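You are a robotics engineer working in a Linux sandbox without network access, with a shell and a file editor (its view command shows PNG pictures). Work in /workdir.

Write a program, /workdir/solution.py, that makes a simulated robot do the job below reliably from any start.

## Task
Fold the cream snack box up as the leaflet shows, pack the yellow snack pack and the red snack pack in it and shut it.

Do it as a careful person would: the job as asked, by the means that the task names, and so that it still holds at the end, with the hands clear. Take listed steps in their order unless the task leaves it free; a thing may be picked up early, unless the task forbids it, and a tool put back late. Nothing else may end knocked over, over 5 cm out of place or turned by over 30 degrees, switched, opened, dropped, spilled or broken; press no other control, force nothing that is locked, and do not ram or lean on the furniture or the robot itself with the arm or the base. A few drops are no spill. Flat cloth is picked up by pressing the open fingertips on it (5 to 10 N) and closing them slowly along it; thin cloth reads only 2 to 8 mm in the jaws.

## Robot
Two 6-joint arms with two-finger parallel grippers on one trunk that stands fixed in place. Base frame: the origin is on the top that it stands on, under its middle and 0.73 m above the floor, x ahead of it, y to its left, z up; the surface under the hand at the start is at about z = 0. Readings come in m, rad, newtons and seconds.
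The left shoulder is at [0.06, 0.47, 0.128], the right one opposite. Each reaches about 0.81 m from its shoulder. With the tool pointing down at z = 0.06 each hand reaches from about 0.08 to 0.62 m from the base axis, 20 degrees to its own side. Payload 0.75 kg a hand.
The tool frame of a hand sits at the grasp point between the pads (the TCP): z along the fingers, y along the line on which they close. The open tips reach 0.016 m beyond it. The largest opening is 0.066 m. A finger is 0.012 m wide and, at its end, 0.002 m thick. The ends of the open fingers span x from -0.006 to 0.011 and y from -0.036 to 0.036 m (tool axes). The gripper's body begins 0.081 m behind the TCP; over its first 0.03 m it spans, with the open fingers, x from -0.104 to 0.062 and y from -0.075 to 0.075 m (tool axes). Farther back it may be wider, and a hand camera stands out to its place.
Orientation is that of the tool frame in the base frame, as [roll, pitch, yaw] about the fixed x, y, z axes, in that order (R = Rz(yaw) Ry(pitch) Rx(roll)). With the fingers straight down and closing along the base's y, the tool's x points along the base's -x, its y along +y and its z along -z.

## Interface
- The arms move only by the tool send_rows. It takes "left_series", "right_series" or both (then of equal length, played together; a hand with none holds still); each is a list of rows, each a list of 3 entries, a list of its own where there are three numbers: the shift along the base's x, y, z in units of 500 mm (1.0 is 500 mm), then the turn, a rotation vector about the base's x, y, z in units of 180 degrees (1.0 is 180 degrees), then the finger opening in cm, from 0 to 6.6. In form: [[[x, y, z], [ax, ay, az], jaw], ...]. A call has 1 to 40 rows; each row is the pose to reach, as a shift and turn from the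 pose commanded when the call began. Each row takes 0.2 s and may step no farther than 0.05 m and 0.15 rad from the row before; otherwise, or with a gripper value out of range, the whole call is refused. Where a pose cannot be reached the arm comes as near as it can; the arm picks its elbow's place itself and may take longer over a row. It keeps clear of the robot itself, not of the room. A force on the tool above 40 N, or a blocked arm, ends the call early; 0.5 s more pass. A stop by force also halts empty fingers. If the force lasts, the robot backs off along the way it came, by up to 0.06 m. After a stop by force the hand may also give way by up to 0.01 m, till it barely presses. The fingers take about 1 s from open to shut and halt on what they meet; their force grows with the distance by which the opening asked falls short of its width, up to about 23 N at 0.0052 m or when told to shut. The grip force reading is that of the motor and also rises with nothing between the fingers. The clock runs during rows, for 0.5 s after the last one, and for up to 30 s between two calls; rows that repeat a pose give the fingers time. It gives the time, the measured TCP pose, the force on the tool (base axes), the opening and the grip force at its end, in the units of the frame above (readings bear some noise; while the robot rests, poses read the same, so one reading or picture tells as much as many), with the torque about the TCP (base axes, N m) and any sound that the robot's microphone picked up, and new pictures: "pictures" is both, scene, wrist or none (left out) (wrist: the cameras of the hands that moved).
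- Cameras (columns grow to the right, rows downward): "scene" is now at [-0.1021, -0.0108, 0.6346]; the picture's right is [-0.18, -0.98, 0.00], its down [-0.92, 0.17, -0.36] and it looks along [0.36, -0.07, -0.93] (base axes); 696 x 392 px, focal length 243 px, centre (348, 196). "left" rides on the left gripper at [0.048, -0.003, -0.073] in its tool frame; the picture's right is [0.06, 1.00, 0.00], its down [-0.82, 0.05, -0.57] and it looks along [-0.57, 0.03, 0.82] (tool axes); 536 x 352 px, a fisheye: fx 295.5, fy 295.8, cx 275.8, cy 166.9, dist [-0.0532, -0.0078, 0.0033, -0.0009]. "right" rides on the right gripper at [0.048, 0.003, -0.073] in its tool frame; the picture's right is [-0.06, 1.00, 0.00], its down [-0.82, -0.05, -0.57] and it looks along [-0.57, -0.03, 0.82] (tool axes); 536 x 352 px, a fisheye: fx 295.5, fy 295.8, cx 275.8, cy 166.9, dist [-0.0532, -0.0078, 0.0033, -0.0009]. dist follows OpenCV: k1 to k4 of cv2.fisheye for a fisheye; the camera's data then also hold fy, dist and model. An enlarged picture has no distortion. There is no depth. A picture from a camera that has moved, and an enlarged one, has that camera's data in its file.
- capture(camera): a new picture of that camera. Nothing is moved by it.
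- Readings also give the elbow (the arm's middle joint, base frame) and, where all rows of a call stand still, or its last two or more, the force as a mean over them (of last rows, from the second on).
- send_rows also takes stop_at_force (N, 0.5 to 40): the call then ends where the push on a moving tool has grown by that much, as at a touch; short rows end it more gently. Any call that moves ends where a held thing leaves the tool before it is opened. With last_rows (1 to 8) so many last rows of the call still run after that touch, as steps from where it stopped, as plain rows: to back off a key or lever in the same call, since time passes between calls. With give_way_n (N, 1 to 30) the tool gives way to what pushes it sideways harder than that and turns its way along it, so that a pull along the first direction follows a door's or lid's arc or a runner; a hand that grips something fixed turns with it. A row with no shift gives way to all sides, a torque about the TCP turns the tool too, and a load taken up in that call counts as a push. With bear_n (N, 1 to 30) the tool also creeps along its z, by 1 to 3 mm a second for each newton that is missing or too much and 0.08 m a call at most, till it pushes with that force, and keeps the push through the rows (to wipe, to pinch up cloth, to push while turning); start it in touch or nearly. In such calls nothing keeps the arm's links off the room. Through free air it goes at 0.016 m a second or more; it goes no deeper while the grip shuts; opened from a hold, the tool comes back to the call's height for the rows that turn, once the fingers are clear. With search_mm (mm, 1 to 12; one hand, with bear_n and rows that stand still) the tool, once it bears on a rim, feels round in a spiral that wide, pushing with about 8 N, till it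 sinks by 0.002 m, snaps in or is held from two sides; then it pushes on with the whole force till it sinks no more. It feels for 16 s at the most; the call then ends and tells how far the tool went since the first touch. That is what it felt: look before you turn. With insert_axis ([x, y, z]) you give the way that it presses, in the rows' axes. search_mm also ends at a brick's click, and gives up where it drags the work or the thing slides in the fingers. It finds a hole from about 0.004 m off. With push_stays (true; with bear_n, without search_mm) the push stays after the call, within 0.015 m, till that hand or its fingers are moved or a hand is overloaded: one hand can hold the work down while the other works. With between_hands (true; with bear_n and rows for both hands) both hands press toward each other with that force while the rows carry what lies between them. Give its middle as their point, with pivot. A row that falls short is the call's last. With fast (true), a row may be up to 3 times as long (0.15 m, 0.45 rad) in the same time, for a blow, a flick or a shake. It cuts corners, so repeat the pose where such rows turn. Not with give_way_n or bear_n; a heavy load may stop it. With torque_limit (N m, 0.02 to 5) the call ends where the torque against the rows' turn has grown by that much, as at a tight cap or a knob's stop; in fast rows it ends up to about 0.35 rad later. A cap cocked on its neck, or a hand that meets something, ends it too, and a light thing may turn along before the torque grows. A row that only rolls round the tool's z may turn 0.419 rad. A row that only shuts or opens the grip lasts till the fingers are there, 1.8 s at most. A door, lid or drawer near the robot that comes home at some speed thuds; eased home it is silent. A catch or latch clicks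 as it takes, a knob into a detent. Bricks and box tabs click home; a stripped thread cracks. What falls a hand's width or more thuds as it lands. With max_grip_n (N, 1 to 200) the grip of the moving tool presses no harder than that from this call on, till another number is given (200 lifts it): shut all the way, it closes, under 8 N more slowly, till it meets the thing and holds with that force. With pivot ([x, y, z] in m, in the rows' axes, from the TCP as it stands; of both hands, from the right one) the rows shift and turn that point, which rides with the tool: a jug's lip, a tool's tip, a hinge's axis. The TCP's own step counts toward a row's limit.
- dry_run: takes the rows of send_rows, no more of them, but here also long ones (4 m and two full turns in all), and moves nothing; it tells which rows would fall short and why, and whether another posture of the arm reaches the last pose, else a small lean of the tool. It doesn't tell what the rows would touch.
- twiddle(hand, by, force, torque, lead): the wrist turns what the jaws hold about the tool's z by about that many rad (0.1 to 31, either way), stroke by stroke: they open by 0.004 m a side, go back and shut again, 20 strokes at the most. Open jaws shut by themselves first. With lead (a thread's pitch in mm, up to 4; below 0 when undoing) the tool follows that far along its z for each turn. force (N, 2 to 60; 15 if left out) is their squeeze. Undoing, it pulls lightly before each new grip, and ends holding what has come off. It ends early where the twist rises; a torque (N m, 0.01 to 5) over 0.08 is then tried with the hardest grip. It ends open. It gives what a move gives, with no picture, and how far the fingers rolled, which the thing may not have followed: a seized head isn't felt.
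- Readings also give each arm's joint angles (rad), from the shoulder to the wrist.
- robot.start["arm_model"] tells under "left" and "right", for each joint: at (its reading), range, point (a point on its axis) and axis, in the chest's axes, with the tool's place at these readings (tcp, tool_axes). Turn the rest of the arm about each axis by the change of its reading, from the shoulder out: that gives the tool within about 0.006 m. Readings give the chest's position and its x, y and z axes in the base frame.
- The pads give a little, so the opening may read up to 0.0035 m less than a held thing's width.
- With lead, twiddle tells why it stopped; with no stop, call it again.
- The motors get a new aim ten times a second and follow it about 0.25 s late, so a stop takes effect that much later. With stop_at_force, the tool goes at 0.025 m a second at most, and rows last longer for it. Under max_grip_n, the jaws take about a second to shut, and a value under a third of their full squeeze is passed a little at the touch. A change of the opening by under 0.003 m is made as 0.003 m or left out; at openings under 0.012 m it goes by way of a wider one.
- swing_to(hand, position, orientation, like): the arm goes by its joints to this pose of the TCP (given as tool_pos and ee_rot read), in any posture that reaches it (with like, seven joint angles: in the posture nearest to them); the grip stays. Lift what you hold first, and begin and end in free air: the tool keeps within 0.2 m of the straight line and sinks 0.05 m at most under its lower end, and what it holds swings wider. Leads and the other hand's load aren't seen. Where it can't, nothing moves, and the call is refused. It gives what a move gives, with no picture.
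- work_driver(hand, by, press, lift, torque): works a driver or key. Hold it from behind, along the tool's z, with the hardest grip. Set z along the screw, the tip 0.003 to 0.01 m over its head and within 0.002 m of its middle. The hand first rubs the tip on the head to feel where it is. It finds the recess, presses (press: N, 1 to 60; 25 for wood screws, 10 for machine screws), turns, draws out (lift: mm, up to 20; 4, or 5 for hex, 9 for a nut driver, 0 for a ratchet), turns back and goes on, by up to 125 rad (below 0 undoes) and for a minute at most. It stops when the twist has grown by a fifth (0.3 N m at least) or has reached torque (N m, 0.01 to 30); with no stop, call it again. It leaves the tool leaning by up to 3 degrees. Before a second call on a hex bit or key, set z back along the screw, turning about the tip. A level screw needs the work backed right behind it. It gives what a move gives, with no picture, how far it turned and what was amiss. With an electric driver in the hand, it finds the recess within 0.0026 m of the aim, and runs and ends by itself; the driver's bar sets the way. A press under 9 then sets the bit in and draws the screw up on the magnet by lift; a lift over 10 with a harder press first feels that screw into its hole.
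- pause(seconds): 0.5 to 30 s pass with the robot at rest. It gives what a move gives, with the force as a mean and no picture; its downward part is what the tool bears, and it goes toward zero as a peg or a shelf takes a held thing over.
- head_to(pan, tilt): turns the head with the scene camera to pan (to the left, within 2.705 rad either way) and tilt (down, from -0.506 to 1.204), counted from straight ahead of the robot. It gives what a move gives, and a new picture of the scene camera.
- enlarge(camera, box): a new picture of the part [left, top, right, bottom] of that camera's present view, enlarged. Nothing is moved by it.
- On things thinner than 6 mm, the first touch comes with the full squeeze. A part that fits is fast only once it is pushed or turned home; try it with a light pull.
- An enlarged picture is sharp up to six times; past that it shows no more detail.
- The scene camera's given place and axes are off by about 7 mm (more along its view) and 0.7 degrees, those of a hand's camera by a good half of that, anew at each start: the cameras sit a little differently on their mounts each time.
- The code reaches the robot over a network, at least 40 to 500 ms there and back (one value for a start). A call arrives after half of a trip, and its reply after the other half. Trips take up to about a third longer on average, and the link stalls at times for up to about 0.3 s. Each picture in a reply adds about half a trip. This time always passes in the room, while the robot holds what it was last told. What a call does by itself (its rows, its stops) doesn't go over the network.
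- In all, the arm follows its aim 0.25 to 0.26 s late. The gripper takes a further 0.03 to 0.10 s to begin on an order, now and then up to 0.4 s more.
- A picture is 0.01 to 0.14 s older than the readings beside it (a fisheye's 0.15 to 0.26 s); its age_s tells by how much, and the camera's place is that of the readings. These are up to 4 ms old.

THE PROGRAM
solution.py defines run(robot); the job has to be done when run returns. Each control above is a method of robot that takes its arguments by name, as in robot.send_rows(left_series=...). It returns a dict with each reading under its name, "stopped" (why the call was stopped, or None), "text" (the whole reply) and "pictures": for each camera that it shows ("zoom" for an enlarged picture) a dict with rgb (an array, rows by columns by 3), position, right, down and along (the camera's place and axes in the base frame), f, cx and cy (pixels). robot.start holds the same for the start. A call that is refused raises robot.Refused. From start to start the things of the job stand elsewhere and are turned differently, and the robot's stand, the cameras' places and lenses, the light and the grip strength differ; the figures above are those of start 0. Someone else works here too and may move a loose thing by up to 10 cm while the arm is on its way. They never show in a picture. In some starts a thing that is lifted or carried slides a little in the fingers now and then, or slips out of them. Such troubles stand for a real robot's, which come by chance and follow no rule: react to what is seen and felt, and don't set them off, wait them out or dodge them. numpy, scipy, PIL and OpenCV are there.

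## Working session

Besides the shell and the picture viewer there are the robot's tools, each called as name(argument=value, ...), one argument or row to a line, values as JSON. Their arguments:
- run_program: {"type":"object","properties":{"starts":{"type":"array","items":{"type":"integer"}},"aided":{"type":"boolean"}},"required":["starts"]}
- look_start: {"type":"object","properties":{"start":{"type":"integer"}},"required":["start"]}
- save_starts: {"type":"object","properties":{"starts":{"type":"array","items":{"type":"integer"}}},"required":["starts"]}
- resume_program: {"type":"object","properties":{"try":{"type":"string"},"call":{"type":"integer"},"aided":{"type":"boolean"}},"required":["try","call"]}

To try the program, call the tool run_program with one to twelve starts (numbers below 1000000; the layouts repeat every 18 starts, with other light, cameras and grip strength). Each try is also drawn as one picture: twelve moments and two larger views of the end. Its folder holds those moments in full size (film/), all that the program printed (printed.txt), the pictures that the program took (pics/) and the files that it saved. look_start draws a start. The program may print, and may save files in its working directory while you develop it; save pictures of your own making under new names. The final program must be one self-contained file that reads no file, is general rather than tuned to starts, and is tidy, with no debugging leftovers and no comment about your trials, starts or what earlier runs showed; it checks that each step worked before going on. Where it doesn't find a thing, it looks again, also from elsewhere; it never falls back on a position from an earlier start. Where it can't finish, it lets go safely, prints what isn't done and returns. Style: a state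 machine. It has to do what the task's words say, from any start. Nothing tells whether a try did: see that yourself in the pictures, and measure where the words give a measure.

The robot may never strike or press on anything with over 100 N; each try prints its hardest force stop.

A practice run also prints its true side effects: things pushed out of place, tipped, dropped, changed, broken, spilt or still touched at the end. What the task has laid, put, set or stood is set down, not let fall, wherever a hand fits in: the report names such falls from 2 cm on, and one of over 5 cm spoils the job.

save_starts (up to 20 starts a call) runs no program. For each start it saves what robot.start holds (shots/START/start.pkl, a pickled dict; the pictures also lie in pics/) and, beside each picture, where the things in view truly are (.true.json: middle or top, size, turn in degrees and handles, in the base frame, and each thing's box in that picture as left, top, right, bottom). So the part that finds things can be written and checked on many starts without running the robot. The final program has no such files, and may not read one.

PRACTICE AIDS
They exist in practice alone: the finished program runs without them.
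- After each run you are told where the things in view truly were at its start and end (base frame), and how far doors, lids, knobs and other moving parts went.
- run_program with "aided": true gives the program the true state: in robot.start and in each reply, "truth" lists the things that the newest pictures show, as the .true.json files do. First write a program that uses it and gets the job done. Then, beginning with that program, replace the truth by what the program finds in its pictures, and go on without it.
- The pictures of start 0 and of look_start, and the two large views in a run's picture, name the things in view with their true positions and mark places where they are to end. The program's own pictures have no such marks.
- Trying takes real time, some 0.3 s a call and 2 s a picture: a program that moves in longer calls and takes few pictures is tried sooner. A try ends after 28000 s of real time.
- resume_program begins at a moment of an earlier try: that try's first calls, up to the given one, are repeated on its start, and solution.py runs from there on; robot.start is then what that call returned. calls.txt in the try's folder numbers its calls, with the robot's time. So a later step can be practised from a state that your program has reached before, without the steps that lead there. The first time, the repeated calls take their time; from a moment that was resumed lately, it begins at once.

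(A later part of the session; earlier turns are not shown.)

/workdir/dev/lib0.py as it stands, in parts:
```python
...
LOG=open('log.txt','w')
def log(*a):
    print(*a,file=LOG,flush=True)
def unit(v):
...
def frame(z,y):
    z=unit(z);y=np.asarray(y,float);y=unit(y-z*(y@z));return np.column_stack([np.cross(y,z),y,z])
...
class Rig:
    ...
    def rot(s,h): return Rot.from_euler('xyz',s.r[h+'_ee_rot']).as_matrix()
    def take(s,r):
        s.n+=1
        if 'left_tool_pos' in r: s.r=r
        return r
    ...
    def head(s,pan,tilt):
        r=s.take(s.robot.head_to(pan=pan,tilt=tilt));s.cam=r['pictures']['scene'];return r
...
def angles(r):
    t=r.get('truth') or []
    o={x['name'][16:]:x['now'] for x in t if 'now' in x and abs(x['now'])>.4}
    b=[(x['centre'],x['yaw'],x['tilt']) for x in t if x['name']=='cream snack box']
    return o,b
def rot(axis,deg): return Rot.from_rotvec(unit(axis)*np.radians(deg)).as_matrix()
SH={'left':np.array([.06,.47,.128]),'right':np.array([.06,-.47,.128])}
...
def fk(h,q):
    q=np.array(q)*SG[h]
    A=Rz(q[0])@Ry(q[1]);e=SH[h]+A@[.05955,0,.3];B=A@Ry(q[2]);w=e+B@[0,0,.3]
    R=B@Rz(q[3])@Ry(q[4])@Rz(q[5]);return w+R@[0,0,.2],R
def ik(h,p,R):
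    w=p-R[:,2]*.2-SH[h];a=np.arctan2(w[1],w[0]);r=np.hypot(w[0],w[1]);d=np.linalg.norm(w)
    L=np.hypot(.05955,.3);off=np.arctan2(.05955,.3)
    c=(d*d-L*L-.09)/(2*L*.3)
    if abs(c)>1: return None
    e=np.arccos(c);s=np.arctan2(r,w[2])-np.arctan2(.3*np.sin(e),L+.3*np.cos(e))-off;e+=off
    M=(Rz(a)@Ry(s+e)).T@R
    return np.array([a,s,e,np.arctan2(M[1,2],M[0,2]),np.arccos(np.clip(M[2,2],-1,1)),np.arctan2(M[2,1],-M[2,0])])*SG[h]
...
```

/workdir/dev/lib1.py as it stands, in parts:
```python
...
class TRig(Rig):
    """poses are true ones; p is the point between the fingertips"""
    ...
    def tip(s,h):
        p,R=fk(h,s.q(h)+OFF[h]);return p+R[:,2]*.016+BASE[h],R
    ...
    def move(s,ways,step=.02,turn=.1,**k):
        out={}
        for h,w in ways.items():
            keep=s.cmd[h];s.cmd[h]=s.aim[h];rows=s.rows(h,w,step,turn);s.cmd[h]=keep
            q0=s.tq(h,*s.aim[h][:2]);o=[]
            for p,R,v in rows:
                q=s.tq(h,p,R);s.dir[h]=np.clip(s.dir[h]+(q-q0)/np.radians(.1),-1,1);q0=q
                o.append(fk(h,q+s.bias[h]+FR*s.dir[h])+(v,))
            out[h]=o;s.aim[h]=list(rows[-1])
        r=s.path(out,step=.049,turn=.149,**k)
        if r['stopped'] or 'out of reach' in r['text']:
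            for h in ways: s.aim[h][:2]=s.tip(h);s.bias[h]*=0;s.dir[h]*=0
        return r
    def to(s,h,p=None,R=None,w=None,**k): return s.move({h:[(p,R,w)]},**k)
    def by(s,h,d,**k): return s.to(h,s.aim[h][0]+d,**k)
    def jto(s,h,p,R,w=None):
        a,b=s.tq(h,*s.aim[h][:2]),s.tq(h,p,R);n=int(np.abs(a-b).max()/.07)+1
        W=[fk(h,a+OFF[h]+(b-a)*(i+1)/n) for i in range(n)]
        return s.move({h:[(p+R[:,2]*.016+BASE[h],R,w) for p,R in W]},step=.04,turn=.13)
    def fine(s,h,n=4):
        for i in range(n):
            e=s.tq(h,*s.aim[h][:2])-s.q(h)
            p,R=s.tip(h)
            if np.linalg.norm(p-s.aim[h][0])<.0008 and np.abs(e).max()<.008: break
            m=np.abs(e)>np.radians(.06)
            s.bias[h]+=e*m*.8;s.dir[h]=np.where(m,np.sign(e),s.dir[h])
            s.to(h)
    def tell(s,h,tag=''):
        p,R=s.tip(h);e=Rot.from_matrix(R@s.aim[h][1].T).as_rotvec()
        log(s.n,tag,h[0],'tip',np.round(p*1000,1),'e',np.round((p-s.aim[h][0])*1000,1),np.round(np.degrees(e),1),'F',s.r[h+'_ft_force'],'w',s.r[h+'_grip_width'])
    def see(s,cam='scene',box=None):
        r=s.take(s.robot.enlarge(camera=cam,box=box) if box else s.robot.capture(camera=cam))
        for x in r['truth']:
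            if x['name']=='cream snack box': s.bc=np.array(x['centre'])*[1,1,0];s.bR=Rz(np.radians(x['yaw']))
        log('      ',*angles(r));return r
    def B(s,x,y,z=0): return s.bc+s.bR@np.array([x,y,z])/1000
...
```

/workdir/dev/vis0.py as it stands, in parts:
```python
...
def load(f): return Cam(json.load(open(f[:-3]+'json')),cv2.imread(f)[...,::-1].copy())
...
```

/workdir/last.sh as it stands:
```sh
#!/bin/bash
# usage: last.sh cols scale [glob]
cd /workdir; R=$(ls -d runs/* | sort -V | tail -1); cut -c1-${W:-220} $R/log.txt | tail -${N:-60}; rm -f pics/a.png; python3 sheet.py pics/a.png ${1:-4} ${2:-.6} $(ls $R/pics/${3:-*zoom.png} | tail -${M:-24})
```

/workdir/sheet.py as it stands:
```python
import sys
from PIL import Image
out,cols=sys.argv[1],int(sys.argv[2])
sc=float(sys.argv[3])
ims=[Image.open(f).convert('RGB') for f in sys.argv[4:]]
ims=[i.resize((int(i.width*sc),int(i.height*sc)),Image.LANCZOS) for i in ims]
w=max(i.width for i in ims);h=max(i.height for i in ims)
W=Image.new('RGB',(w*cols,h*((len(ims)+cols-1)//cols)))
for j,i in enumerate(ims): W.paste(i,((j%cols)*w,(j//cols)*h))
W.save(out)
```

```bash
cd /workdir
cat > dev/e10.py <<'EOF'
def A(r,k): return angles(r)[0].get(k,0)
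def run(robot):
    g=TRig(robot)
    g.head(0,1.2);g.see()
    g.jto('left',np.array([.285,.0,.12]),frame([0,-1,-.9],[1,0,0]));g.by('left',[0,-.04,-.095])
    box=[226,140,346,220];h='right'
    for grip,tilt,st in ((7,2.5,2),(7,2.5,4),(11,2.5,2),(5,2,2)):
        n=g.bR@[-1,0,0];ax=np.cross(n,Z);R0=frame(-Z,-n)
        w=.064
        def P(t,tl): 
            R=rot(ax,-tl)@R0;return t+R[:,1]*(w-.0015)/2,R
        e=g.B(-145,40,0)
        p,R=P(e+n*.004+Z*.005,6)
        g.jto(h,p+[0,0,.04],R,w);g.to(h,p);g.fine(h,2)
        g.by(h,[0,0,-.008],step=.004);g.tell(h,'down')
        g.by(h,-n*.016,step=.004);g.tell(h,'push');g.see('left',box)
        t,Q=g.tip(h);t=t-Q[:,1]*(w-.0015)/2
        g.to(h,*P(t*[1,1,0]-n*.006-Z*.007,tilt),turn=.02);g.tell(h,'land')
        g.move({h:[(None,None,0)]},max_grip_n=grip);g.tell(h,'shut');g.see('left',box)
        p0,R1,_=g.aim[h];t=g.tip(h)[0]
        piv=t-n*g.r['right_grip_width']/2;piv[2]=.002
        d=(p0-t)*[0,0,1];a0=0
        for a1 in (4,12,24):
            r=g.move({h:[(piv+rot(ax,a)@(t-piv)+d,rot(ax,a)@R1,0) for a in np.arange(a0+st,a1+.1,st)]},turn=.145);a0=a1
            g.tell(h,a1);rr=g.see('left',box)
            if r['stopped'] or A(rr,'left side')<.5: break
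        if A(rr,'left side')>15: return
        g.by(h,[0,0,.012]);g.to(h,w=.066);g.by(h,[0,0,.03]);r=g.see('left',box)
EOF
cat dev/lib0.py dev/lib1.py dev/e10.py > solution.py
```

```text
(no output)
```

run_program(
  starts=[6],
  aided=true,
)

```text
start 6: the program ran to its end; ended at 91 s after 76 calls; force stops 0; side effects: none; picture: runs/019_start6/film.png
truly, at the start (base frame, m): cream snack box middle [0.135, -0.14, 0.002], turned -180.0 degrees; yellow snack pack middle [0.164, 0.227, 0.02], turned -94.0 degrees; cream snack box inside top [0.135, -0.142, 0.003], turned -180.0 degrees; red snack pack middle [0.16, 0.133, 0.02], turned -90.0 degrees; box leaflet middle [0.461, -0.215, 0.133], turned -86.0 degrees; cream snack box left side middle [0.255, -0.139, 0.002], turned to 0.0 degrees (shut 90.0, open 0.0); cream snack box left back ear middle [0.255, -0.251, 0.002], turned to 0.0 degrees (shut 90.0, open 0.0); cream snack box left front ear middle [0.254, -0.027, 0.002], turned to -0.0 degrees (shut 90.0, open 0.0); small board middle [0.162, 0.18, 0.005], turned -92.0 degrees; cream snack box back wall middle [0.135, -0.252, 0.002], turned to -0.0 degrees (shut 90.0, open 0.0); cream snack box front wall middle [0.135, -0.028, 0.002], turned to -0.0 degrees (shut 90.0, open 0.0); cream snack box inner wall middle [0.134, 0.03, 0.002], turned to -0.0 degrees (shut 90.0, open 0.0); cream snack box left lid wing middle [0.245, -0.362, 0.002], turned to 0.0 degrees (shut 90.0, open 0.0); cream snack box wall top middle [0.135, 0.001, 0.002], turned to -0.0 degrees (shut 90.0, open 0.0); cream snack box lid middle [0.136, -0.359, 0.002], turned to 0.0 degrees (shut 90.0, open 0.0); cream snack box right side middle [0.015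, -0.14, 0.002], turned to 0.0 degrees (shut 90.0, open 0.0)
truly, at the end (base frame, m): cream snack box middle [0.119, -0.134, 0.002], turned -178.0 degrees; yellow snack pack middle [0.164, 0.227, 0.02], turned -94.0 degrees; cream snack box inside top [0.119, -0.135, 0.003], turned -178.0 degrees; red snack pack middle [0.16, 0.133, 0.02], turned -90.0 degrees; cream snack box left front ear middle [0.234, -0.016, 0.002], turned to 0.0 degrees (shut 90.0, open 0.0); cream snack box left side middle [0.239, -0.129, 0.002], turned to 0.1 degrees (shut 90.0, open 0.0); cream snack box left back ear middle [0.244, -0.24, 0.002], turned to 0.1 degrees (shut 90.0, open 0.0); cream snack box back wall middle [0.124, -0.246, 0.002], turned to 0.0 degrees (shut 90.0, open 0.0); cream snack box front wall middle [0.114, -0.022, 0.002], turned to 0.1 degrees (shut 90.0, open 0.0); cream snack box wall top middle [0.113, 0.007, 0.002], turned to -0.0 degrees (shut 90.0, open 0.0); cream snack box inner wall middle [0.112, 0.036, 0.002], turned to -0.0 degrees (shut 90.0, open 0.0); cream snack box left lid wing middle [0.238, -0.351, 0.002], turned to 0.0 degrees (shut 90.0, open 0.0); cream snack box lid middle [0.129, -0.353, 0.002], turned to -0.0 degrees (shut 90.0, open 0.0); cream snack box right side middle [0.0, -0.139, 0.002], turned to 0.0 degrees (shut 90.0, open 0.0); box leaflet middle [0.461, -0.215, 0.133], turned -86.0 degrees; cream snack box right back ear middle [0.005, -0.251, 0.002], turned to 0.0 degrees (shut 90.0, open 0.0)
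truly, parts that move: cream snack box left side turns from 90 (shut) to 0 (open) degrees: 0 at the start, 0 to 5.4 on the way, 0.1 at the end; cream snack box left back ear turns from 90 (shut) to 0 (open) degrees: 0 at the start, 0 to 0.1 on the way, 0.1 at the end; cream snack box left front ear turns from 90 (shut) to 0 (open) degrees: -0 at the start, -0 to -0 on the way, 0 at the end; cream snack box back wall turns from 90 (shut) to 0 (open) degrees: -0 at the start, -0 to 0.1 on the way, 0 at the end; cream snack box front wall turns from 90 (shut) to 0 (open) degrees: -0 at the start, -0 to 0.2 on the way, 0.1 at the end; cream snack box inner wall turns from 90 (shut) to 0 (open) degrees: -0 at the start, -0 to -0 on the way, -0 at the end; cream snack box left lid wing turns from 90 (shut) to 0 (open) degrees: 0 at the start, 0 to 0 on the way, 0 at the end; cream snack box wall top turns from 90 (shut) to 0 (open) degrees: -0 at the start, -0 to -0 on the way, -0 at the end
```

```bash
cd /workdir && ./last.sh 5 .5
```

```text
       {} [([0.135, -0.14, 0.002], -180.0, 0)]
9 down r tip [ 253.  -179.3    3. ] e [0.  0.7 2.8] [ 0.2 -0.3  0.3] F [-0.3, -2.0, 8.3] w 0.0658
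10 push r tip [ 242.9 -179.6    2.7] e [6.  0.4 2.5] [ 0.7 -0.7 -0.4] F [5.1, 1.8, 3.2] w 0.066
       {} [([0.131, -0.14, 0.002], -180.0, 0)]
12 land r tip [ 242.4 -180.     1. ] e [ 5.6 -0.2  6.7] [ 1.  -0.6 -0.2] F [3.6, -0.5, 10.5] w 0.0659
13 shut r tip [ 241.9 -179.8    1.1] e [ 5.1 -0.   6.8] [ 1.  -0.7 -0.2] F [3.4, -0.9, 6.8] w 0.0656
       {'left side': 0.5} [([0.13, -0.14, 0.002], -180.0, 0)]
15 4 r tip [ 241.8 -179.3    3. ] e [-0.1  0.5  6.3] [ 0.7  0.2 -0.1] F [-0.4, -1.7, 11.2] w 0.0655
       {'left side': 4.4} [([0.13, -0.14, 0.002], -180.0, 0)]
17 12 r tip [ 239.5 -176.     7.2] e [-1.9  3.8  6. ] [ 1.3 -0.1  1. ] F [-0.4, 0.6, 3.1] w 0.0516
       {} [([0.135, -0.138, 0.002], -179.0, 0)]
       {} [([0.135, -0.137, 0.002], -179.0, 0)]
27 down r tip [ 254.  -175.5    3.1] e [ 0.4 -0.5  2.8] [0.2 0.  0.2] F [-1.4, -0.6, 7.9] w 0.0651
28 push r tip [ 243.6 -176.     2.9] e [ 6.  -0.8  2.7] [ 0.7 -0.5 -0.2] F [5.0, 1.4, 3.3] w 0.066
       {} [([0.131, -0.138, 0.002], -179.0, 0)]
30 land r tip [ 243.3 -176.3    1.1] e [ 5.8 -0.1  6.8] [ 1.  -0.7 -0.1] F [3.3, -0.8, 10.8] w 0.0658
31 shut r tip [ 243.  -176.2    1.3] e [ 5.5 -0.   6.9] [ 0.9 -0.8 -0.1] F [3.2, -0.5, 8.2] w 0.0655
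       {'left side': 0.7} [([0.131, -0.138, 0.002], -179.0, 0)]
33 4 r tip [ 243.3 -175.3    2.9] e [0.4 0.9 6.2] [0.7 0.2 0.2] F [-0.1, -2.4, 9.9] w 0.0654
       {'left side': 4.7} [([0.131, -0.138, 0.002], -179.0, 0)]
35 12 r tip [ 240.  -173.3    6.9] e [-2.4  2.9  5.7] [1.1 0.2 1.2] F [-0.9, -0.8, 5.1] w 0.055
       {} [([0.134, -0.136, 0.002], -179.0, 0)]
       {} [([0.135, -0.136, 0.002], -179.0, 0)]
45 down r tip [ 255.3 -173.9    3. ] e [1.7 0.  2.7] [ 0.1 -0.2  0. ] F [-1.0, 0.2, 6.2] w 0.0657
46 push r tip [ 243.4 -174.4    2.8] e [ 5.8 -0.1  2.5] [ 0.4 -0.5 -0.4] F [4.1, 2.0, 1.7] w 0.066
       {} [([0.131, -0.136, 0.002], -179.0, 0)]
48 land r tip [ 242.5 -174.1    1. ] e [5.2 0.6 6.7] [ 0.5 -0.3 -0.2] F [2.3, -0.5, 8.4] w 0.066
49 shut r tip [ 242.7 -173.8    1.8] e [5.4 0.9 7.5] [ 1.  -0.9 -0.3] F [3.8, 0.7, 8.6] w 0.0447
       {'left side': 1.6} [([0.12, -0.137, 0.002], -178.0, 0)]
51 4 r tip [ 242.5 -173.6    3.1] e [-0.1  0.2  7.2] [ 0.4  0.1 -0.2] F [-0.2, -2.4, 11.0] w 0.0447
       {'left side': 4.5} [([0.12, -0.137, 0.002], -178.0, 0)]
53 12 r tip [ 241.7 -170.3    6. ] e [-0.6  3.5  7. ] [ 1.1 -0.2  0.7] F [-0.1, -0.6, 0.5] w 0.0166
       {} [([0.121, -0.136, 0.002], -178.0, 0)]
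       {} [([0.121, -0.136, 0.002], -178.0, 0)]
63 down r tip [ 239.6 -171.2    3.2] e [-0.7  0.7  3. ] [0.3 0.1 0.3] F [-0.1, 0.0, 4.7] w 0.0654
64 push r tip [ 229.5 -172.2    2.9] e [5.3 0.2 2.7] [ 0.6 -0.2 -0.1] F [3.1, 1.7, 1.9] w 0.066
       {} [([0.116, -0.137, 0.002], -178.0, 0)]
66 land r tip [ 228.8 -172.3    1.4] e [5.4 0.2 7.3] [ 0.9 -0.7 -0.2] F [3.5, 0.0, 9.3] w 0.0656
67 shut r tip [ 228.5 -172.1    1.6] e [5.2 0.3 7.5] [ 1.2 -0.8 -0.1] F [3.1, 0.5, 11.0] w 0.0653
       {'left side': 1.4} [([0.116, -0.136, 0.002], -178.0, 0)]
69 4 r tip [ 228.7 -171.6    3.2] e [0.2 0.5 6.9] [ 1.   0.2 -0. ] F [-0.8, -1.5, 10.9] w 0.0653
       {'left side': 5.4} [([0.116, -0.136, 0.002], -178.0, 0)]
71 12 r tip [ 226.3 -169.2    7.5] e [-1.6  3.   6.6] [ 1.4 -0.   0.8] F [-0.3, 0.4, 0.1] w 0.0495
       {} [([0.119, -0.134, 0.002], -178.0, 0)]
       {} [([0.119, -0.134, 0.002], -178.0, 0)]
```

```bash
cd /workdir && cat > dev/e11.py <<'EOF'
def A(r,k): return angles(r)[0].get(k,0)
def run(robot):
    g=TRig(robot)
    g.head(0,1.2);g.see()
    g.jto('left',np.array([.255,.06,.12]),frame([0,-1,-.9],[1,0,0]));g.by('left',[0,-.02,-.07])
    box=[176,104,376,236];h='right'
    for grip,tilt,st,dp in ((7.5,2.8,4,.013),(12,2.8,4,.014),(7.5,2.8,2,.016)):
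        n=g.bR@[-1,0,0];ax=np.cross(n,Z);R0=frame(-Z,-n)
        w=.064
        def P(t,tl): 
            R=rot(ax,-tl)@R0;return t+R[:,1]*(w-.0015)/2,R
        e=g.B(-145,40,0)
        p,R=P(e+n*.004+Z*.005,6)
        g.jto(h,p+[0,0,.04],R,w);g.to(h,p);g.fine(h,2)
        g.by(h,[0,0,-.008],step=.004)
        g.by(h,-n*.016,step=.004);g.tell(h,'push')
        t,Q=g.tip(h);t=t-Q[:,1]*(w-.0015)/2
        g.to(h,*P(t*[1,1,0]-n*.005-Z*dp,tilt),turn=.02);g.tell(h,'land')
        g.move({h:[(None,None,0)]},max_grip_n=grip);g.tell(h,'shut');g.see('left',box)
        p0,R1,_=g.aim[h];t=g.tip(h)[0]
        piv=t-n*g.r['right_grip_width']/2;piv[2]=.002
        d=(p0-t)*[0,0,1];a0=0
        for a1 in (12,24,44):
            r=g.move({h:[(piv+rot(ax,a)@(t-piv)+d,rot(ax,a)@R1,0) for a in np.arange(a0+st,a1+.1,st)]},turn=.145);a0=a1
            g.tell(h,a1);rr=g.see('left',box)
            if r['stopped'] or A(rr,'left side')<.5: break
        p,R=g.tip(h)
        g.to(h,p+Z*.002,step=.005);g.to(h,p+Z*.004-R[:,1]*.004,w=.066);g.by(h,-R[:,2]*.03);r=g.see('left',box)
        if A(r,'left side')>8: break
    else: return
    g.take(robot.pause(seconds=10));r=g.see('left',box)
    H=g.B(-94,20,1.5);n=g.bR@[-1,0,0];ax=np.cross(n,Z);R0=frame(-Z,-n)
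    def P(a,d): return H+rot(ax,a)@n*d
    g.to(h,H+n*.03+[0,0,.06],rot(ax,-15)@R0,.066)
    g.to(h,H+n*.028+[0,0,.012]);g.tell(h,'astride');g.see('left',box)
    g.move({h:[(P(75,.012),None,.008)]},step=.004);g.tell(h,'close');g.see('left',box)
    g.to(h,w=0,max_grip_n=10);g.tell(h,'pinch');g.see('left',box)
    a0=75
    for a1 in (90,105,120,135):
        g.move({h:[(P(a,.012),rot(ax,a-90)@R0,0) for a in np.arange(a0+5,a1+1,5)]});g.tell(h,a1);g.see('left',box)
        g.move({h:[(P(a,.012),rot(ax,a-90)@R0,0) for a in (a1-5,a1-10,a1-15)]})
        g.to(h,w=.04);r=g.see('left',box)
        a0=a1-15;g.to(h,w=0)
    g.to(h,w=.04);g.by(h,-g.aim[h][1][:,2]*.06);g.see('left',box)
    for i in range(2): g.take(robot.pause(seconds=30));r=g.see('left',box)
EOF
cat dev/lib0.py dev/lib1.py dev/e11.py > solution.py
```

```text
(no output)
```

run_program(
  starts=[6],
  aided=true,
)

```text
start 6: the program ran to its end; ended at 193 s after 97 calls; force stops 0; side effects: none; picture: runs/020_start6/film.png
truly, at the start (base frame, m): cream snack box middle [0.135, -0.14, 0.002], turned -180.0 degrees; yellow snack pack middle [0.164, 0.227, 0.02], turned -94.0 degrees; cream snack box inside top [0.135, -0.142, 0.003], turned -180.0 degrees; red snack pack middle [0.16, 0.133, 0.02], turned -90.0 degrees; box leaflet middle [0.461, -0.215, 0.133], turned -86.0 degrees; cream snack box left side middle [0.255, -0.139, 0.002], turned to 0.0 degrees (shut 90.0, open 0.0); cream snack box left back ear middle [0.255, -0.251, 0.002], turned to 0.0 degrees (shut 90.0, open 0.0); cream snack box left front ear middle [0.254, -0.027, 0.002], turned to -0.0 degrees (shut 90.0, open 0.0); small board middle [0.162, 0.18, 0.005], turned -92.0 degrees; cream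 snack box back wall middle [0.135, -0.252, 0.002], turned to -0.0 degrees (shut 90.0, open 0.0); cream snack box front wall middle [0.135, -0.028, 0.002], turned to -0.0 degrees (shut 90.0, open 0.0); cream snack box inner wall middle [0.134, 0.03, 0.002], turned to -0.0 degrees (shut 90.0, open 0.0); cream snack box left lid wing middle [0.245, -0.362, 0.002], turned to 0.0 degrees (shut 90.0, open 0.0); cream snack box wall top middle [0.135, 0.001, 0.002], turned to -0.0 degrees (shut 90.0, open 0.0); cream snack box lid middle [0.136, -0.359, 0.002], turned to 0.0 degrees (shut 90.0, open 0.0); cream snack box right side middle [0.015, -0.14, 0.002], turned to 0.0 degrees (shut 90.0, open 0.0)
truly, at the end (base frame, m): cream snack box middle [0.084, -0.129, 0.002], turned -175.0 degrees; yellow snack pack middle [0.164, 0.227, 0.02], turned -94.0 degrees; cream snack box inside top [0.084, -0.131, 0.003], turned -175.0 degrees; red snack pack middle [0.16, 0.133, 0.02], turned -90.0 degrees; cream snack box left side middle [0.201, -0.119, 0.01], turned to 18.9 degrees (shut 90.0, open 0.0); cream snack box left front ear middle [0.191, -0.007, 0.01], turned to 0.2 degrees (shut 90.0, open 0.0); cream snack box left back ear middle [0.211, -0.23, 0.01], turned to 0.1 degrees (shut 90.0, open 0.0); cream snack box back wall middle [0.093, -0.241, 0.002], turned to 0.0 degrees (shut 90.0, open 0.0); small board middle [0.162, 0.18, 0.005], turned -92.0 degrees; cream snack box front wall middle [0.074, -0.017, 0.002], turned to 0.0 degrees (shut 90.0, open 0.0); cream snack box inner wall middle [0.069, 0.04, 0.002], turned to -0.0 degrees (shut 90.0, open 0.0); cream snack box wall top middle [0.071, 0.012, 0.002], turned to -0.0 degrees (shut 90.0, open 0.0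); cream snack box left lid wing middle [0.212, -0.341, 0.002], turned to 0.1 degrees (shut 90.0, open 0.0); cream snack box right side middle [-0.036, -0.139, 0.002], turned to 0.2 degrees (shut 90.0, open 0.0); cream snack box lid middle [0.102, -0.347, 0.002], turned to -0.0 degrees (shut 90.0, open 0.0); cream snack box right back ear middle [-0.026, -0.251, 0.002], turned to 0.2 degrees (shut 90.0, open 0.0)
truly, parts that move: cream snack box left side turns from 90 (shut) to 0 (open) degrees: 0 at the start, 0 to 53.8 on the way, 18.9 at the end; cream snack box left back ear turns from 90 (shut) to 0 (open) degrees: 0 at the start, 0 to 0.2 on the way, 0.1 at the end; cream snack box left front ear turns from 90 (shut) to 0 (open) degrees: -0 at the start, -0 to 0.2 on the way, 0.2 at the end; cream snack box back wall turns from 90 (shut) to 0 (open) degrees: -0 at the start, -0 to 0.3 on the way, 0 at the end; cream snack box front wall turns from 90 (shut) to 0 (open) degrees: -0 at the start, -0 to 0.4 on the way, 0 at the end; cream snack box inner wall turns from 90 (shut) to 0 (open) degrees: -0 at the start, -0 to -0 on the way, -0 at the end; cream snack box left lid wing turns from 90 (shut) to 0 (open) degrees: 0 at the start, 0 to 0.1 on the way, 0.1 at the end; cream snack box wall top turns from 90 (shut) to 0 (open) degrees: -0 at the start, -0 to -0 on the way, -0 at the end
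```

```bash
cd /workdir && ./last.sh 5 .5
```

```text
       {} [([0.135, -0.14, 0.002], -180.0, 0)]
10 push r tip [ 242.4 -180.1    2.6] e [ 5.5 -0.1  2.4] [ 0.6 -0.8 -0.4] F [5.3, 1.9, 3.0] w 0.066
11 land r tip [ 242.8 -180.2    1.1] e [ 5.5  0.1 12.6] [ 1.  -0.4 -0.4] F [0.2, -6.8, 28.9] w 0.0653
12 shut r tip [ 242.8 -180.1    1.1] e [ 5.5  0.2 12.6] [ 1.1 -0.7 -0.4] F [2.0, -6.0, 28.9] w 0.065
       {} [([0.131, -0.14, 0.002], -180.0, 0)]
14 12 r tip [ 239.3 -175.9    7. ] e [-3.   4.2 11.7] [ 1.8 -0.4  1. ] F [-4.3, -5.6, 18.3] w 0.0532
       {} [([0.133, -0.137, 0.002], -179.0, 0)]
       {} [([0.135, -0.137, 0.002], -179.0, 0)]
25 push r tip [ 245.  -173.7    2.9] e [7.4 1.5 2.6] [ 0.8 -0.5 -0.5] F [4.2, 2.3, 2.3] w 0.066
26 land r tip [ 245.6 -173.7    1.2] e [ 5.7  0.3 13.7] [ 1.  -0.4 -0.6] F [-4.2, -8.6, 31.1] w 0.0646
27 shut r tip [ 245.7 -173.6    1.1] e [ 5.8  0.4 13.6] [ 1.1 -0.6 -0.6] F [-1.2, -8.4, 31.3] w 0.0641
       {} [([0.133, -0.137, 0.002], -179.0, 0)]
29 12 r tip [ 246.5 -169.2    7.5] e [ 1.3  4.4 13.3] [ 1.7 -0.1  0.3] F [-2.7, -5.6, 20.5] w 0.0631
       {'left side': 14.9} [([0.134, -0.134, 0.002], -179.0, 0)]
31 24 r tip [ 240.7 -165.3    8.8] e [-2.6  8.4  8.1] [2.2 0.3 1.4] F [-0.5, 0.3, 0.9] w 0.0294
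       {'left side': 7.6} [([0.138, -0.131, 0.002], -178.0, 0)]
33 44 r tip [ 231.9 -166.7   11.8] e [-5.5  7.   1.8] [1.2 1.6 2.2] F [0.2, 0.6, 1.3] w 0.0
       {'left side': 7.6} [([0.139, -0.131, 0.002], -178.0, 0)]
       {'left side': 7.6} [([0.133, -0.131, 0.002], -178.0, 0)]
44 push r tip [ 242.1 -167.2    2.7] e [5.8 0.3 2.4] [ 0.3 -0.5 -0.3] F [5.0, 1.6, 2.1] w 0.066
45 land r tip [ 242.7 -167.4    0.9] e [ 5.7  0.  15.4] [ 0.6 -0.5 -0.4] F [-4.3, -9.5, 34.7] w 0.0645
46 shut r tip [ 242.7 -166.9    0.9] e [ 5.7  0.5 15.4] [ 1.  -0.7 -0.4] F [0.1, -8.0, 33.8] w 0.0641
       {'left side': 7.8} [([0.13, -0.131, 0.002], -178.0, 0)]
48 12 r tip [ 243.  -163.9    7.2] e [ 0.7  3.  15. ] [1.5 0.1 0.5] F [-3.4, -7.3, 23.7] w 0.0631
       {'left side': 22.6} [([0.131, -0.129, 0.002], -178.0, 0)]
50 24 r tip [ 241.2 -161.7   13.9] e [ 0.9  5.3 15.3] [ 1.8 -0.4  1.3] F [-2.4, -4.9, 20.0] w 0.061
       {'left side': 38.6} [([0.132, -0.127, 0.002], -178.0, 0)]
52 44 r tip [ 239.2 -161.2   19.9] e [ 4.7  6.1 11.9] [ 1.6 -0.3  1.4] F [3.6, -0.5, 11.7] w 0.0489
       {'left side': 53.6} [([0.127, -0.127, 0.002], -177.0, 0)]
!! stopped in row 4 (right hand): the held thing left the tool; the commanded pose is now the measured one []
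       {'left side': 25.3} [([0.119, -0.128, 0.002], -176.0, 0)]
       {'left side': 25.3} [([0.119, -0.128, 0.002], -176.0, 0)]
61 astride r tip [ 240.1 -137.3   13.7] e [-2.   2.2  0.2] [-0.1  0.2 -0.7] F [0.6, 0.2, 0.9] w 0.066
       {'left side': 25.3} [([0.119, -0.128, 0.002], -176.0, 0)]
63 close r tip [ 216.3 -141.     9.5] e [-1.   0.2 -3.6] [-0.5  0.4 -0.9] F [2.5, 2.1, -0.8] w 0.0395
       {'left side': 25.2} [([0.099, -0.131, 0.002], -175.0, 0)]
65 pinch r tip [ 215.4 -140.6   11.2] e [-1.9  0.6 -1.9] [-0.4  0.3 -0.9] F [2.1, 1.8, 1.4] w 0.0186
       {'left side': 27.6} [([0.089, -0.132, 0.002], -175.0, 0)]
67 90 r tip [ 213.6 -139.7   17.7] e [-0.6  1.7  4.2] [ 0.3  0.6 -0.6] F [-0.2, -1.5, 9.1] w 0.019
       {'left side': 39.4} [([0.089, -0.131, 0.002], -175.0, 0)]
       {'left side': 25.8} [([0.089, -0.132, 0.002], -175.0, 0)]
73 105 r tip [ 213.8 -139.9   23.5] e [ 2.7  1.7 10.5] [ 1.1 -0.6 -0.4] F [-0.8, -4.8, 20.1] w 0.0205
       {'left side': 46.5} [([0.09, -0.128, 0.002], -175.0, 0)]
       {'left side': 25.8} [([0.088, -0.129, 0.002], -176.0, 0)]
79 120 r tip [ 207.1 -142.    11.9] e [-1.  -0.2 -0. ] [-0.2 -0.2 -0.1] F [0.6, 0.9, 1.6] w 0.0
       {'left side': 18.5} [([0.083, -0.129, 0.002], -176.0, 0)]
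       {'left side': 18.4} [([0.093, -0.127, 0.002], -177.0, 0)]
85 135 r tip [ 206.  -141.6   10.5] e [0.2 0.4 0.5] [0.3 0.3 0.2] F [0.8, 0.8, 1.3] w 0.0
       {'left side': 18.7} [([0.093, -0.127, 0.002], -177.0, 0)]
       {'left side': 12.3} [([0.085, -0.129, 0.002], -175.0, 0)]
       {'left side': 18.9} [([0.084, -0.129, 0.002], -175.0, 0)]
       {'left side': 18.9} [([0.084, -0.129, 0.002], -175.0, 0)]
       {'left side': 18.9} [([0.084, -0.129, 0.002], -175.0, 0)]
```

```bash
cd /workdir
python3 - <<'EOF'
s=open('/workdir/dev/lib0.py').read()
s=s.replace("""                break
        return r
    def go""","""                break
            for h in rows: REC.append((h,s.cmd[h][0],s.cmd[h][1],{k:v for k,v in r.items() if k.startswith(h)}))
            pickle.dump(REC,open('rec.pkl','wb'))
        return r
    def go""")
s=s.replace("def log(*a):","REC=[]\ndef log(*a):")
open('/workdir/dev/lib0.py','w').write(s)
EOF
cat > dev/e12.py <<'EOF'
def run(robot):
    g=TRig(robot);rs=np.random.RandomState(1)
    for h,pts in (('right',((.2,-.17,0,0),(.1,-.2,30,0),(.26,-.3,-30,0),(.1,-.08,0,30))),('left',((.1,-.04,0,-35),(.25,.0,20,-20),(.3,.35,0,0)))):
        for x,y,tx,ty in pts:
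            R=rot([0,1,0],tx)@rot([1,0,0],ty)@frame(-Z,[-1,0,0] if h=='right' else [1,0,0])
            p=np.array([x,y,.004])
            g.jto(h,p+Z*.06,R,0);g.to(h,p+Z*.02)
            for i in range(6): g.to(h,p+Z*.03+rs.uniform(-.01,.01,3),rot(rs.normal(size=3),4)@R)
            g.to(h,p+Z*.01,R);g.fine(h,2)
            for d in (.0,.005,.01):
                g.to(h,p-Z*d,step=.005);g.tell(h)
            for i in range(8):
                g.to(h,p-Z*.008+rs.uniform(-.008,.008,3)*[1,1,.3],rot(rs.normal(size=3),2)@R)
            g.to(h,p+Z*.06,R)
        g.jto(h,np.array([.25,-.35 if h=='right' else .35,.2]),R)
EOF
cat dev/lib0.py dev/lib1.py dev/e12.py > solution.py
```

```text
(no output)
```

run_program(
  starts=[6],
)

```text
start 6: the program ran to its end; ended at 160 s after 163 calls; force stops 2, the hardest at 48 N; side effects: none; picture: runs/021_start6/film.png
truly, at the start (base frame, m): cream snack box middle [0.135, -0.14, 0.002], turned -180.0 degrees; yellow snack pack middle [0.164, 0.227, 0.02], turned -94.0 degrees; cream snack box inside top [0.135, -0.142, 0.003], turned -180.0 degrees; red snack pack middle [0.16, 0.133, 0.02], turned -90.0 degrees; box leaflet middle [0.461, -0.215, 0.133], turned -86.0 degrees; cream snack box left side middle [0.255, -0.139, 0.002], turned to 0.0 degrees (shut 90.0, open 0.0); cream snack box left back ear middle [0.255, -0.251, 0.002], turned to 0.0 degrees (shut 90.0, open 0.0); cream snack box left front ear middle [0.254, -0.027, 0.002], turned to -0.0 degrees (shut 90.0, open 0.0); small board middle [0.162, 0.18, 0.005], turned -92.0 degrees; cream snack box back wall middle [0.135, -0.252, 0.002], turned to -0.0 degrees (shut 90.0, open 0.0); cream snack box front wall middle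 [0.135, -0.028, 0.002], turned to -0.0 degrees (shut 90.0, open 0.0); cream snack box inner wall middle [0.134, 0.03, 0.002], turned to -0.0 degrees (shut 90.0, open 0.0); cream snack box left lid wing middle [0.245, -0.362, 0.002], turned to 0.0 degrees (shut 90.0, open 0.0); cream snack box wall top middle [0.135, 0.001, 0.002], turned to -0.0 degrees (shut 90.0, open 0.0); cream snack box lid middle [0.136, -0.359, 0.002], turned to 0.0 degrees (shut 90.0, open 0.0); cream snack box right side middle [0.015, -0.14, 0.002], turned to 0.0 degrees (shut 90.0, open 0.0)
truly, at the end (base frame, m): cream snack box middle [0.14, -0.121, 0.002], turned -180.0 degrees; yellow snack pack middle [0.164, 0.227, 0.02], turned -94.0 degrees; cream snack box inside top [0.14, -0.123, 0.003], turned -180.0 degrees; red snack pack middle [0.16, 0.133, 0.02], turned -90.0 degrees; cream snack box left lid wing middle [0.249, -0.343, 0.002], turned to 0.0 degrees (shut 90.0, open 0.0); cream snack box lid middle [0.14, -0.34, 0.002], turned to 0.0 degrees (shut 90.0, open 0.0); cream snack box left back ear middle [0.26, -0.233, 0.002], turned to 0.1 degrees (shut 90.0, open 0.0); cream snack box lid flap middle [0.14, -0.443, 0.002], turned to 0.0 degrees (shut 90.0, open 0.0); cream snack box back wall middle [0.14, -0.233, 0.002], turned to -0.0 degrees (shut 90.0, open 0.0); box leaflet middle [0.461, -0.215, 0.133], turned -86.0 degrees; small board middle [0.162, 0.18, 0.005], turned -92.0 degrees; cream snack box right lid wing middle [0.031, -0.344, 0.002], turned to 0.1 degrees (shut 90.0, open 0.0); cream snack box left side middle [0.26, -0.121, 0.002], turned to 0.0 degrees (shut 90.0, open 0.0); cream snack box right back ear middle [0.021, -0.233, 0.002], turned to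 0.2 degrees (shut 90.0, open 0.0); cream snack box inner wall middle [0.14, 0.049, 0.002], turned to 0.0 degrees (shut 90.0, open 0.0); cream snack box right side middle [0.02, -0.121, 0.002], turned to 0.2 degrees (shut 90.0, open 0.0)
truly, parts that move: cream snack box left side turns from 90 (shut) to 0 (open) degrees: 0 at the start, 0 to 0.1 on the way, 0 at the end; cream snack box left back ear turns from 90 (shut) to 0 (open) degrees: 0 at the start, 0 to 0.1 on the way, 0.1 at the end; cream snack box left front ear turns from 90 (shut) to 0 (open) degrees: -0 at the start, -0.1 to 0.1 on the way, -0 at the end; cream snack box back wall turns from 90 (shut) to 0 (open) degrees: -0 at the start, -0.2 to 0.3 on the way, -0 at the end; cream snack box front wall turns from 90 (shut) to 0 (open) degrees: -0 at the start, -0 to 0.2 on the way, 0 at the end; cream snack box inner wall turns from 90 (shut) to 0 (open) degrees: -0 at the start, -0 to -0 on the way, 0 at the end; cream snack box left lid wing turns from 90 (shut) to 0 (open) degrees: 0 at the start, -0.2 to 0 on the way, 0 at the end; cream snack box wall top turns from 90 (shut) to 0 (open) degrees: -0 at the start, -0 to 0.1 on the way, 0.1 at the end
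```

```bash
cd /workdir && cat > dev/t7.py <<'EOF'
import sys,glob,os
os.chdir('/workdir/dev');exec(open('lib0.py').read())
def jac(h,q):
    p,R=fk(h,q);J=np.zeros((6,6))
    for i in range(6):
        d=np.zeros(6);d[i]=1e-5;p2,R2=fk(h,q+d);J[:3,i]=(p2-p)/1e-5;J[3:,i]=Rot.from_matrix(R2@R.T).as_rotvec()/1e-5
    return J
D=pickle.load(open(sys.argv[1],'rb'))
for h in SH:
    E=[];T=[];Q=[];Zs=[]
    for hh,p,R,r in D:
        if hh!=h: continue
        q=ik(h,np.array(r[h+'_tool_pos']),Rot.from_euler('xyz',r[h+'_ee_rot']).as_matrix())
        E.append(ik(h,p,R)-q);T.append(jac(h,q).T@np.r_[r[h+'_ft_force'],r[h+'_wrist_torque']]);Q.append(q);Zs.append(r[h+'_tool_pos'][2])
    E,T,Q,Zs=map(np.array,(E,T,Q,Zs))
    if not len(E): continue
    for i in range(6):
        A=np.c_[E[:,i],np.ones(len(E))];c=np.linalg.lstsq(A,-T[:,i],rcond=None)[0]
        f=Zs>.035
        print(h,i,'K %.1f off %.2f'%tuple(c),'res %.3f sd %.3f'%(np.std(A@c+T[:,i]),T[:,i].std()),'free e deg',np.percentile(np.degrees(E[f,i]),[5,25,50,75,95]).round(2),'free T',np.percentile(T[f,i],[5,50,95]).round(2))
EOF
python3 dev/t7.py /workdir/runs/021_start6/rec.pkl; cat runs/021*/log.txt | cut -c1-150
```

```text
left 0 K 24.3 off -0.07 res 0.368 sd 0.437 free e deg [-0.34 -0.07  0.25  0.63  1.4 ] free T [-0.4  -0.    0.39]
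left 1 K 41.2 off 1.74 res 2.011 sd 2.159 free e deg [-2.24 -1.84 -0.73  0.    1.28] free T [-0.8   0.25  0.67]
left 2 K 77.9 off 2.03 res 0.872 sd 1.405 free e deg [-2.39 -1.93 -1.21 -0.83 -0.14] free T [-0.89  0.35  1.01]
left 3 K -0.4 off -0.11 res 0.315 sd 0.315 free e deg [-8.57 -3.37  0.49  1.19  1.45] free T [-0.17  0.01  0.12]
left 4 K 0.1 off -0.03 res 0.592 sd 0.592 free e deg [-1.6  -0.89  0.72  1.56  1.83] free T [-0.41  0.03  0.55]
left 5 K 0.2 off -0.01 res 0.037 sd 0.038 free e deg [-1.2  -0.68  0.35  3.21  9.31] free T [-0.06 -0.    0.06]
right 0 K 26.8 off -0.21 res 0.437 sd 0.534 free e deg [0.12 0.38 0.88 1.03 1.44] free T [-0.33 -0.05  0.31]
right 1 K 55.1 off 0.78 res 1.731 sd 2.036 free e deg [-1.08 -0.47 -0.09  0.87  1.91] free T [-0.34  0.1   0.46]
right 2 K 71.5 off 0.21 res 0.887 sd 1.151 free e deg [-0.92 -0.58 -0.03  0.65  0.98] free T [-0.92 -0.06  0.96]
right 3 K -0.9 off -0.04 res 0.284 sd 0.285 free e deg [-4.97 -1.62 -1.15 -0.43  0.64] free T [-0.18 -0.02  0.14]
right 4 K 40.3 off 0.22 res 0.933 sd 1.161 free e deg [-1.64 -1.42 -0.99 -0.51  0.42] free T [-0.51 -0.04  0.45]
right 5 K 0.3 off -0.01 res 0.038 sd 0.041 free e deg [-0.66  0.1   0.99  1.96  6.41] free T [-0.04 -0.    0.04]
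12  r tip [ 200.4 -169.     5.4] e [0.4 1.  1.4] [ 0.4 -0.2 -0.1] F [-0.3, -0.7, 1.9] w 0.0
13  r tip [ 200.4 -169.2    2.2] e [0.4 0.8 3.2] [ 0.3 -0.  -0.1] F [-0.3, -2.0, 6.0] w 0.0
14  r tip [ 200.9 -168.4    2.3] e [0.9 1.6 8.3] [ 0.4 -0.2 -0.2] F [-1.7, -6.2, 19.7] w 0.0
35  r tip [  97.9 -200.1    3.3] e [-2.1 -0.1 -0.7] [-0.   0.1  0.3] F [0.3, 0.7, 0.9] w 0.0
36  r tip [  98.1 -200.     2.7] e [-1.9  0.   3.7] [0.2 0.4 0.3] F [1.6, -4.2, 14.5] w 0.0
37  r tip [  98.1 -200.     2.5] e [-1.9 -0.   8.5] [0.4 0.6 0.3] F [3.3, -7.0, 26.0] w 0.0
58  r tip [ 260.2 -300.2    4.5] e [ 0.2 -0.2  0.5] [0.4 0.  0.3] F [-1.1, 0.4, 1.4] w 0.0
59  r tip [ 261.3 -299.8    0.6] e [1.3 0.2 1.6] [ 0.4 -0.2  0.2] F [-0.9, 0.8, 6.8] w 0.0
60  r tip [ 261.5 -299.8    0.6] e [1.5 0.2 6.6] [ 0.7 -0.8 -0. ] F [-12.5, -7.6, 28.0] w 0.0
!! stopped in row 1 (right hand): the force on the tool passed its limit at 44 N (the readings are from after the stop); the commanded pose is now the
!! stopped in row 1 (right hand): the force on the tool passed its limit at 48 N (the readings are from after the stop); the commanded pose is now the
81  r tip [101.5 -80.1   6. ] e [ 1.5 -0.1  2. ] [ 0.4 -0.3  0.1] F [0.8, 0.0, 2.5] w 0.0
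82  r tip [102.6 -77.7   5.9] e [2.6 2.3 6.9] [ 1.1 -0.3 -0.3] F [-0.5, -2.5, 10.0] w 0.0
83  r tip [103.5 -75.6   6. ] e [ 3.5  4.4 12. ] [ 1.7 -0.5 -0.5] F [-0.7, -6.2, 15.4] w 0.0
!! None ["right hand out of reach, approached as far as the arm can: row 1 (row 1: the arm can't take that pose from this posture; short by 0.007 m an
!! None ["left hand out of reach, approached as far as the arm can: row 2 (row 2: the arm would meet the robot's body; short by 0.005 m and 0.0 rad)"]
105  l tip [ 99.4 -40.8  11.2] e [0. 0. 0.] [0. 0. 0.] F [-0.9, 0.2, 0.6] w 0.0
!! None ["left hand out of reach, approached as far as the arm can: row 1 (row 1: the arm would meet the robot's body; short by 0.01 m and 0.017 rad)"
106  l tip [ 99.3 -40.8  10.9] e [0. 0. 0.] [0. 0. 0.] F [0.1, -1.4, 0.6] w 0.0
!! None ["left hand out of reach, approached as far as the arm can: row 1 (row 1: the arm would meet the robot's body; short by 0.009 m and 0.0 rad)"]
107  l tip [ 99.2 -40.7  10.7] e [0. 0. 0.] [0. 0. 0.] F [-0.3, -0.2, 0.5] w 0.0
!! None ["left hand out of reach, approached as far as the arm can: row 1 (row 1: the arm would meet the robot's body; short by 0.021 m and 0.017 rad)
!! None ["left hand out of reach, approached as far as the arm can: row 1 (row 1: the arm would meet the robot's body; short by 0.022 m and 0.035 rad)
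!! None ["left hand out of reach, approached as far as the arm can: row 1 (row 1: the arm would meet the robot's body; short by 0.017 m and 0.035 rad)
!! None ["left hand out of reach, approached as far as the arm can: row 1 (row 1: the arm would meet the robot's body; short by 0.017 m and 0.035 rad)
!! None ["left hand out of reach, approached as far as the arm can: row 1 (row 1: the arm would meet the robot's body; short by 0.02 m and 0.035 rad)"
128  l tip [250.7   0.    3.9] e [ 0.7  0.  -0.1] [-0.1 -0.1  0. ] F [0.3, -0.1, 0.6] w 0.0
129  l tip [251.   -0.4   2.5] e [ 1.  -0.4  3.5] [-0.2 -0.2 -0.1] F [-1.2, 1.8, 5.5] w 0.0
130  l tip [251.   -1.8   2.7] e [ 1.  -1.8  8.7] [-0.6 -0.2 -0. ] F [-1.4, 4.3, 10.6] w 0.0
151  l tip [300.7 349.1   5.8] e [ 0.7 -0.9  1.8] [-0.2 -0.5 -0.2] F [-0.1, 0.8, 1.1] w 0.0
152  l tip [300.7 348.8   1.3] e [ 0.7 -1.2  2.3] [-0.2 -0.7 -0.2] F [1.4, 0.8, 1.2] w 0.0
153  l tip [300.9 348.7  -3.7] e [ 0.9 -1.3  2.3] [-0.2 -0.4 -0.2] F [-1.1, 0.6, 5.9] w 0.0
```

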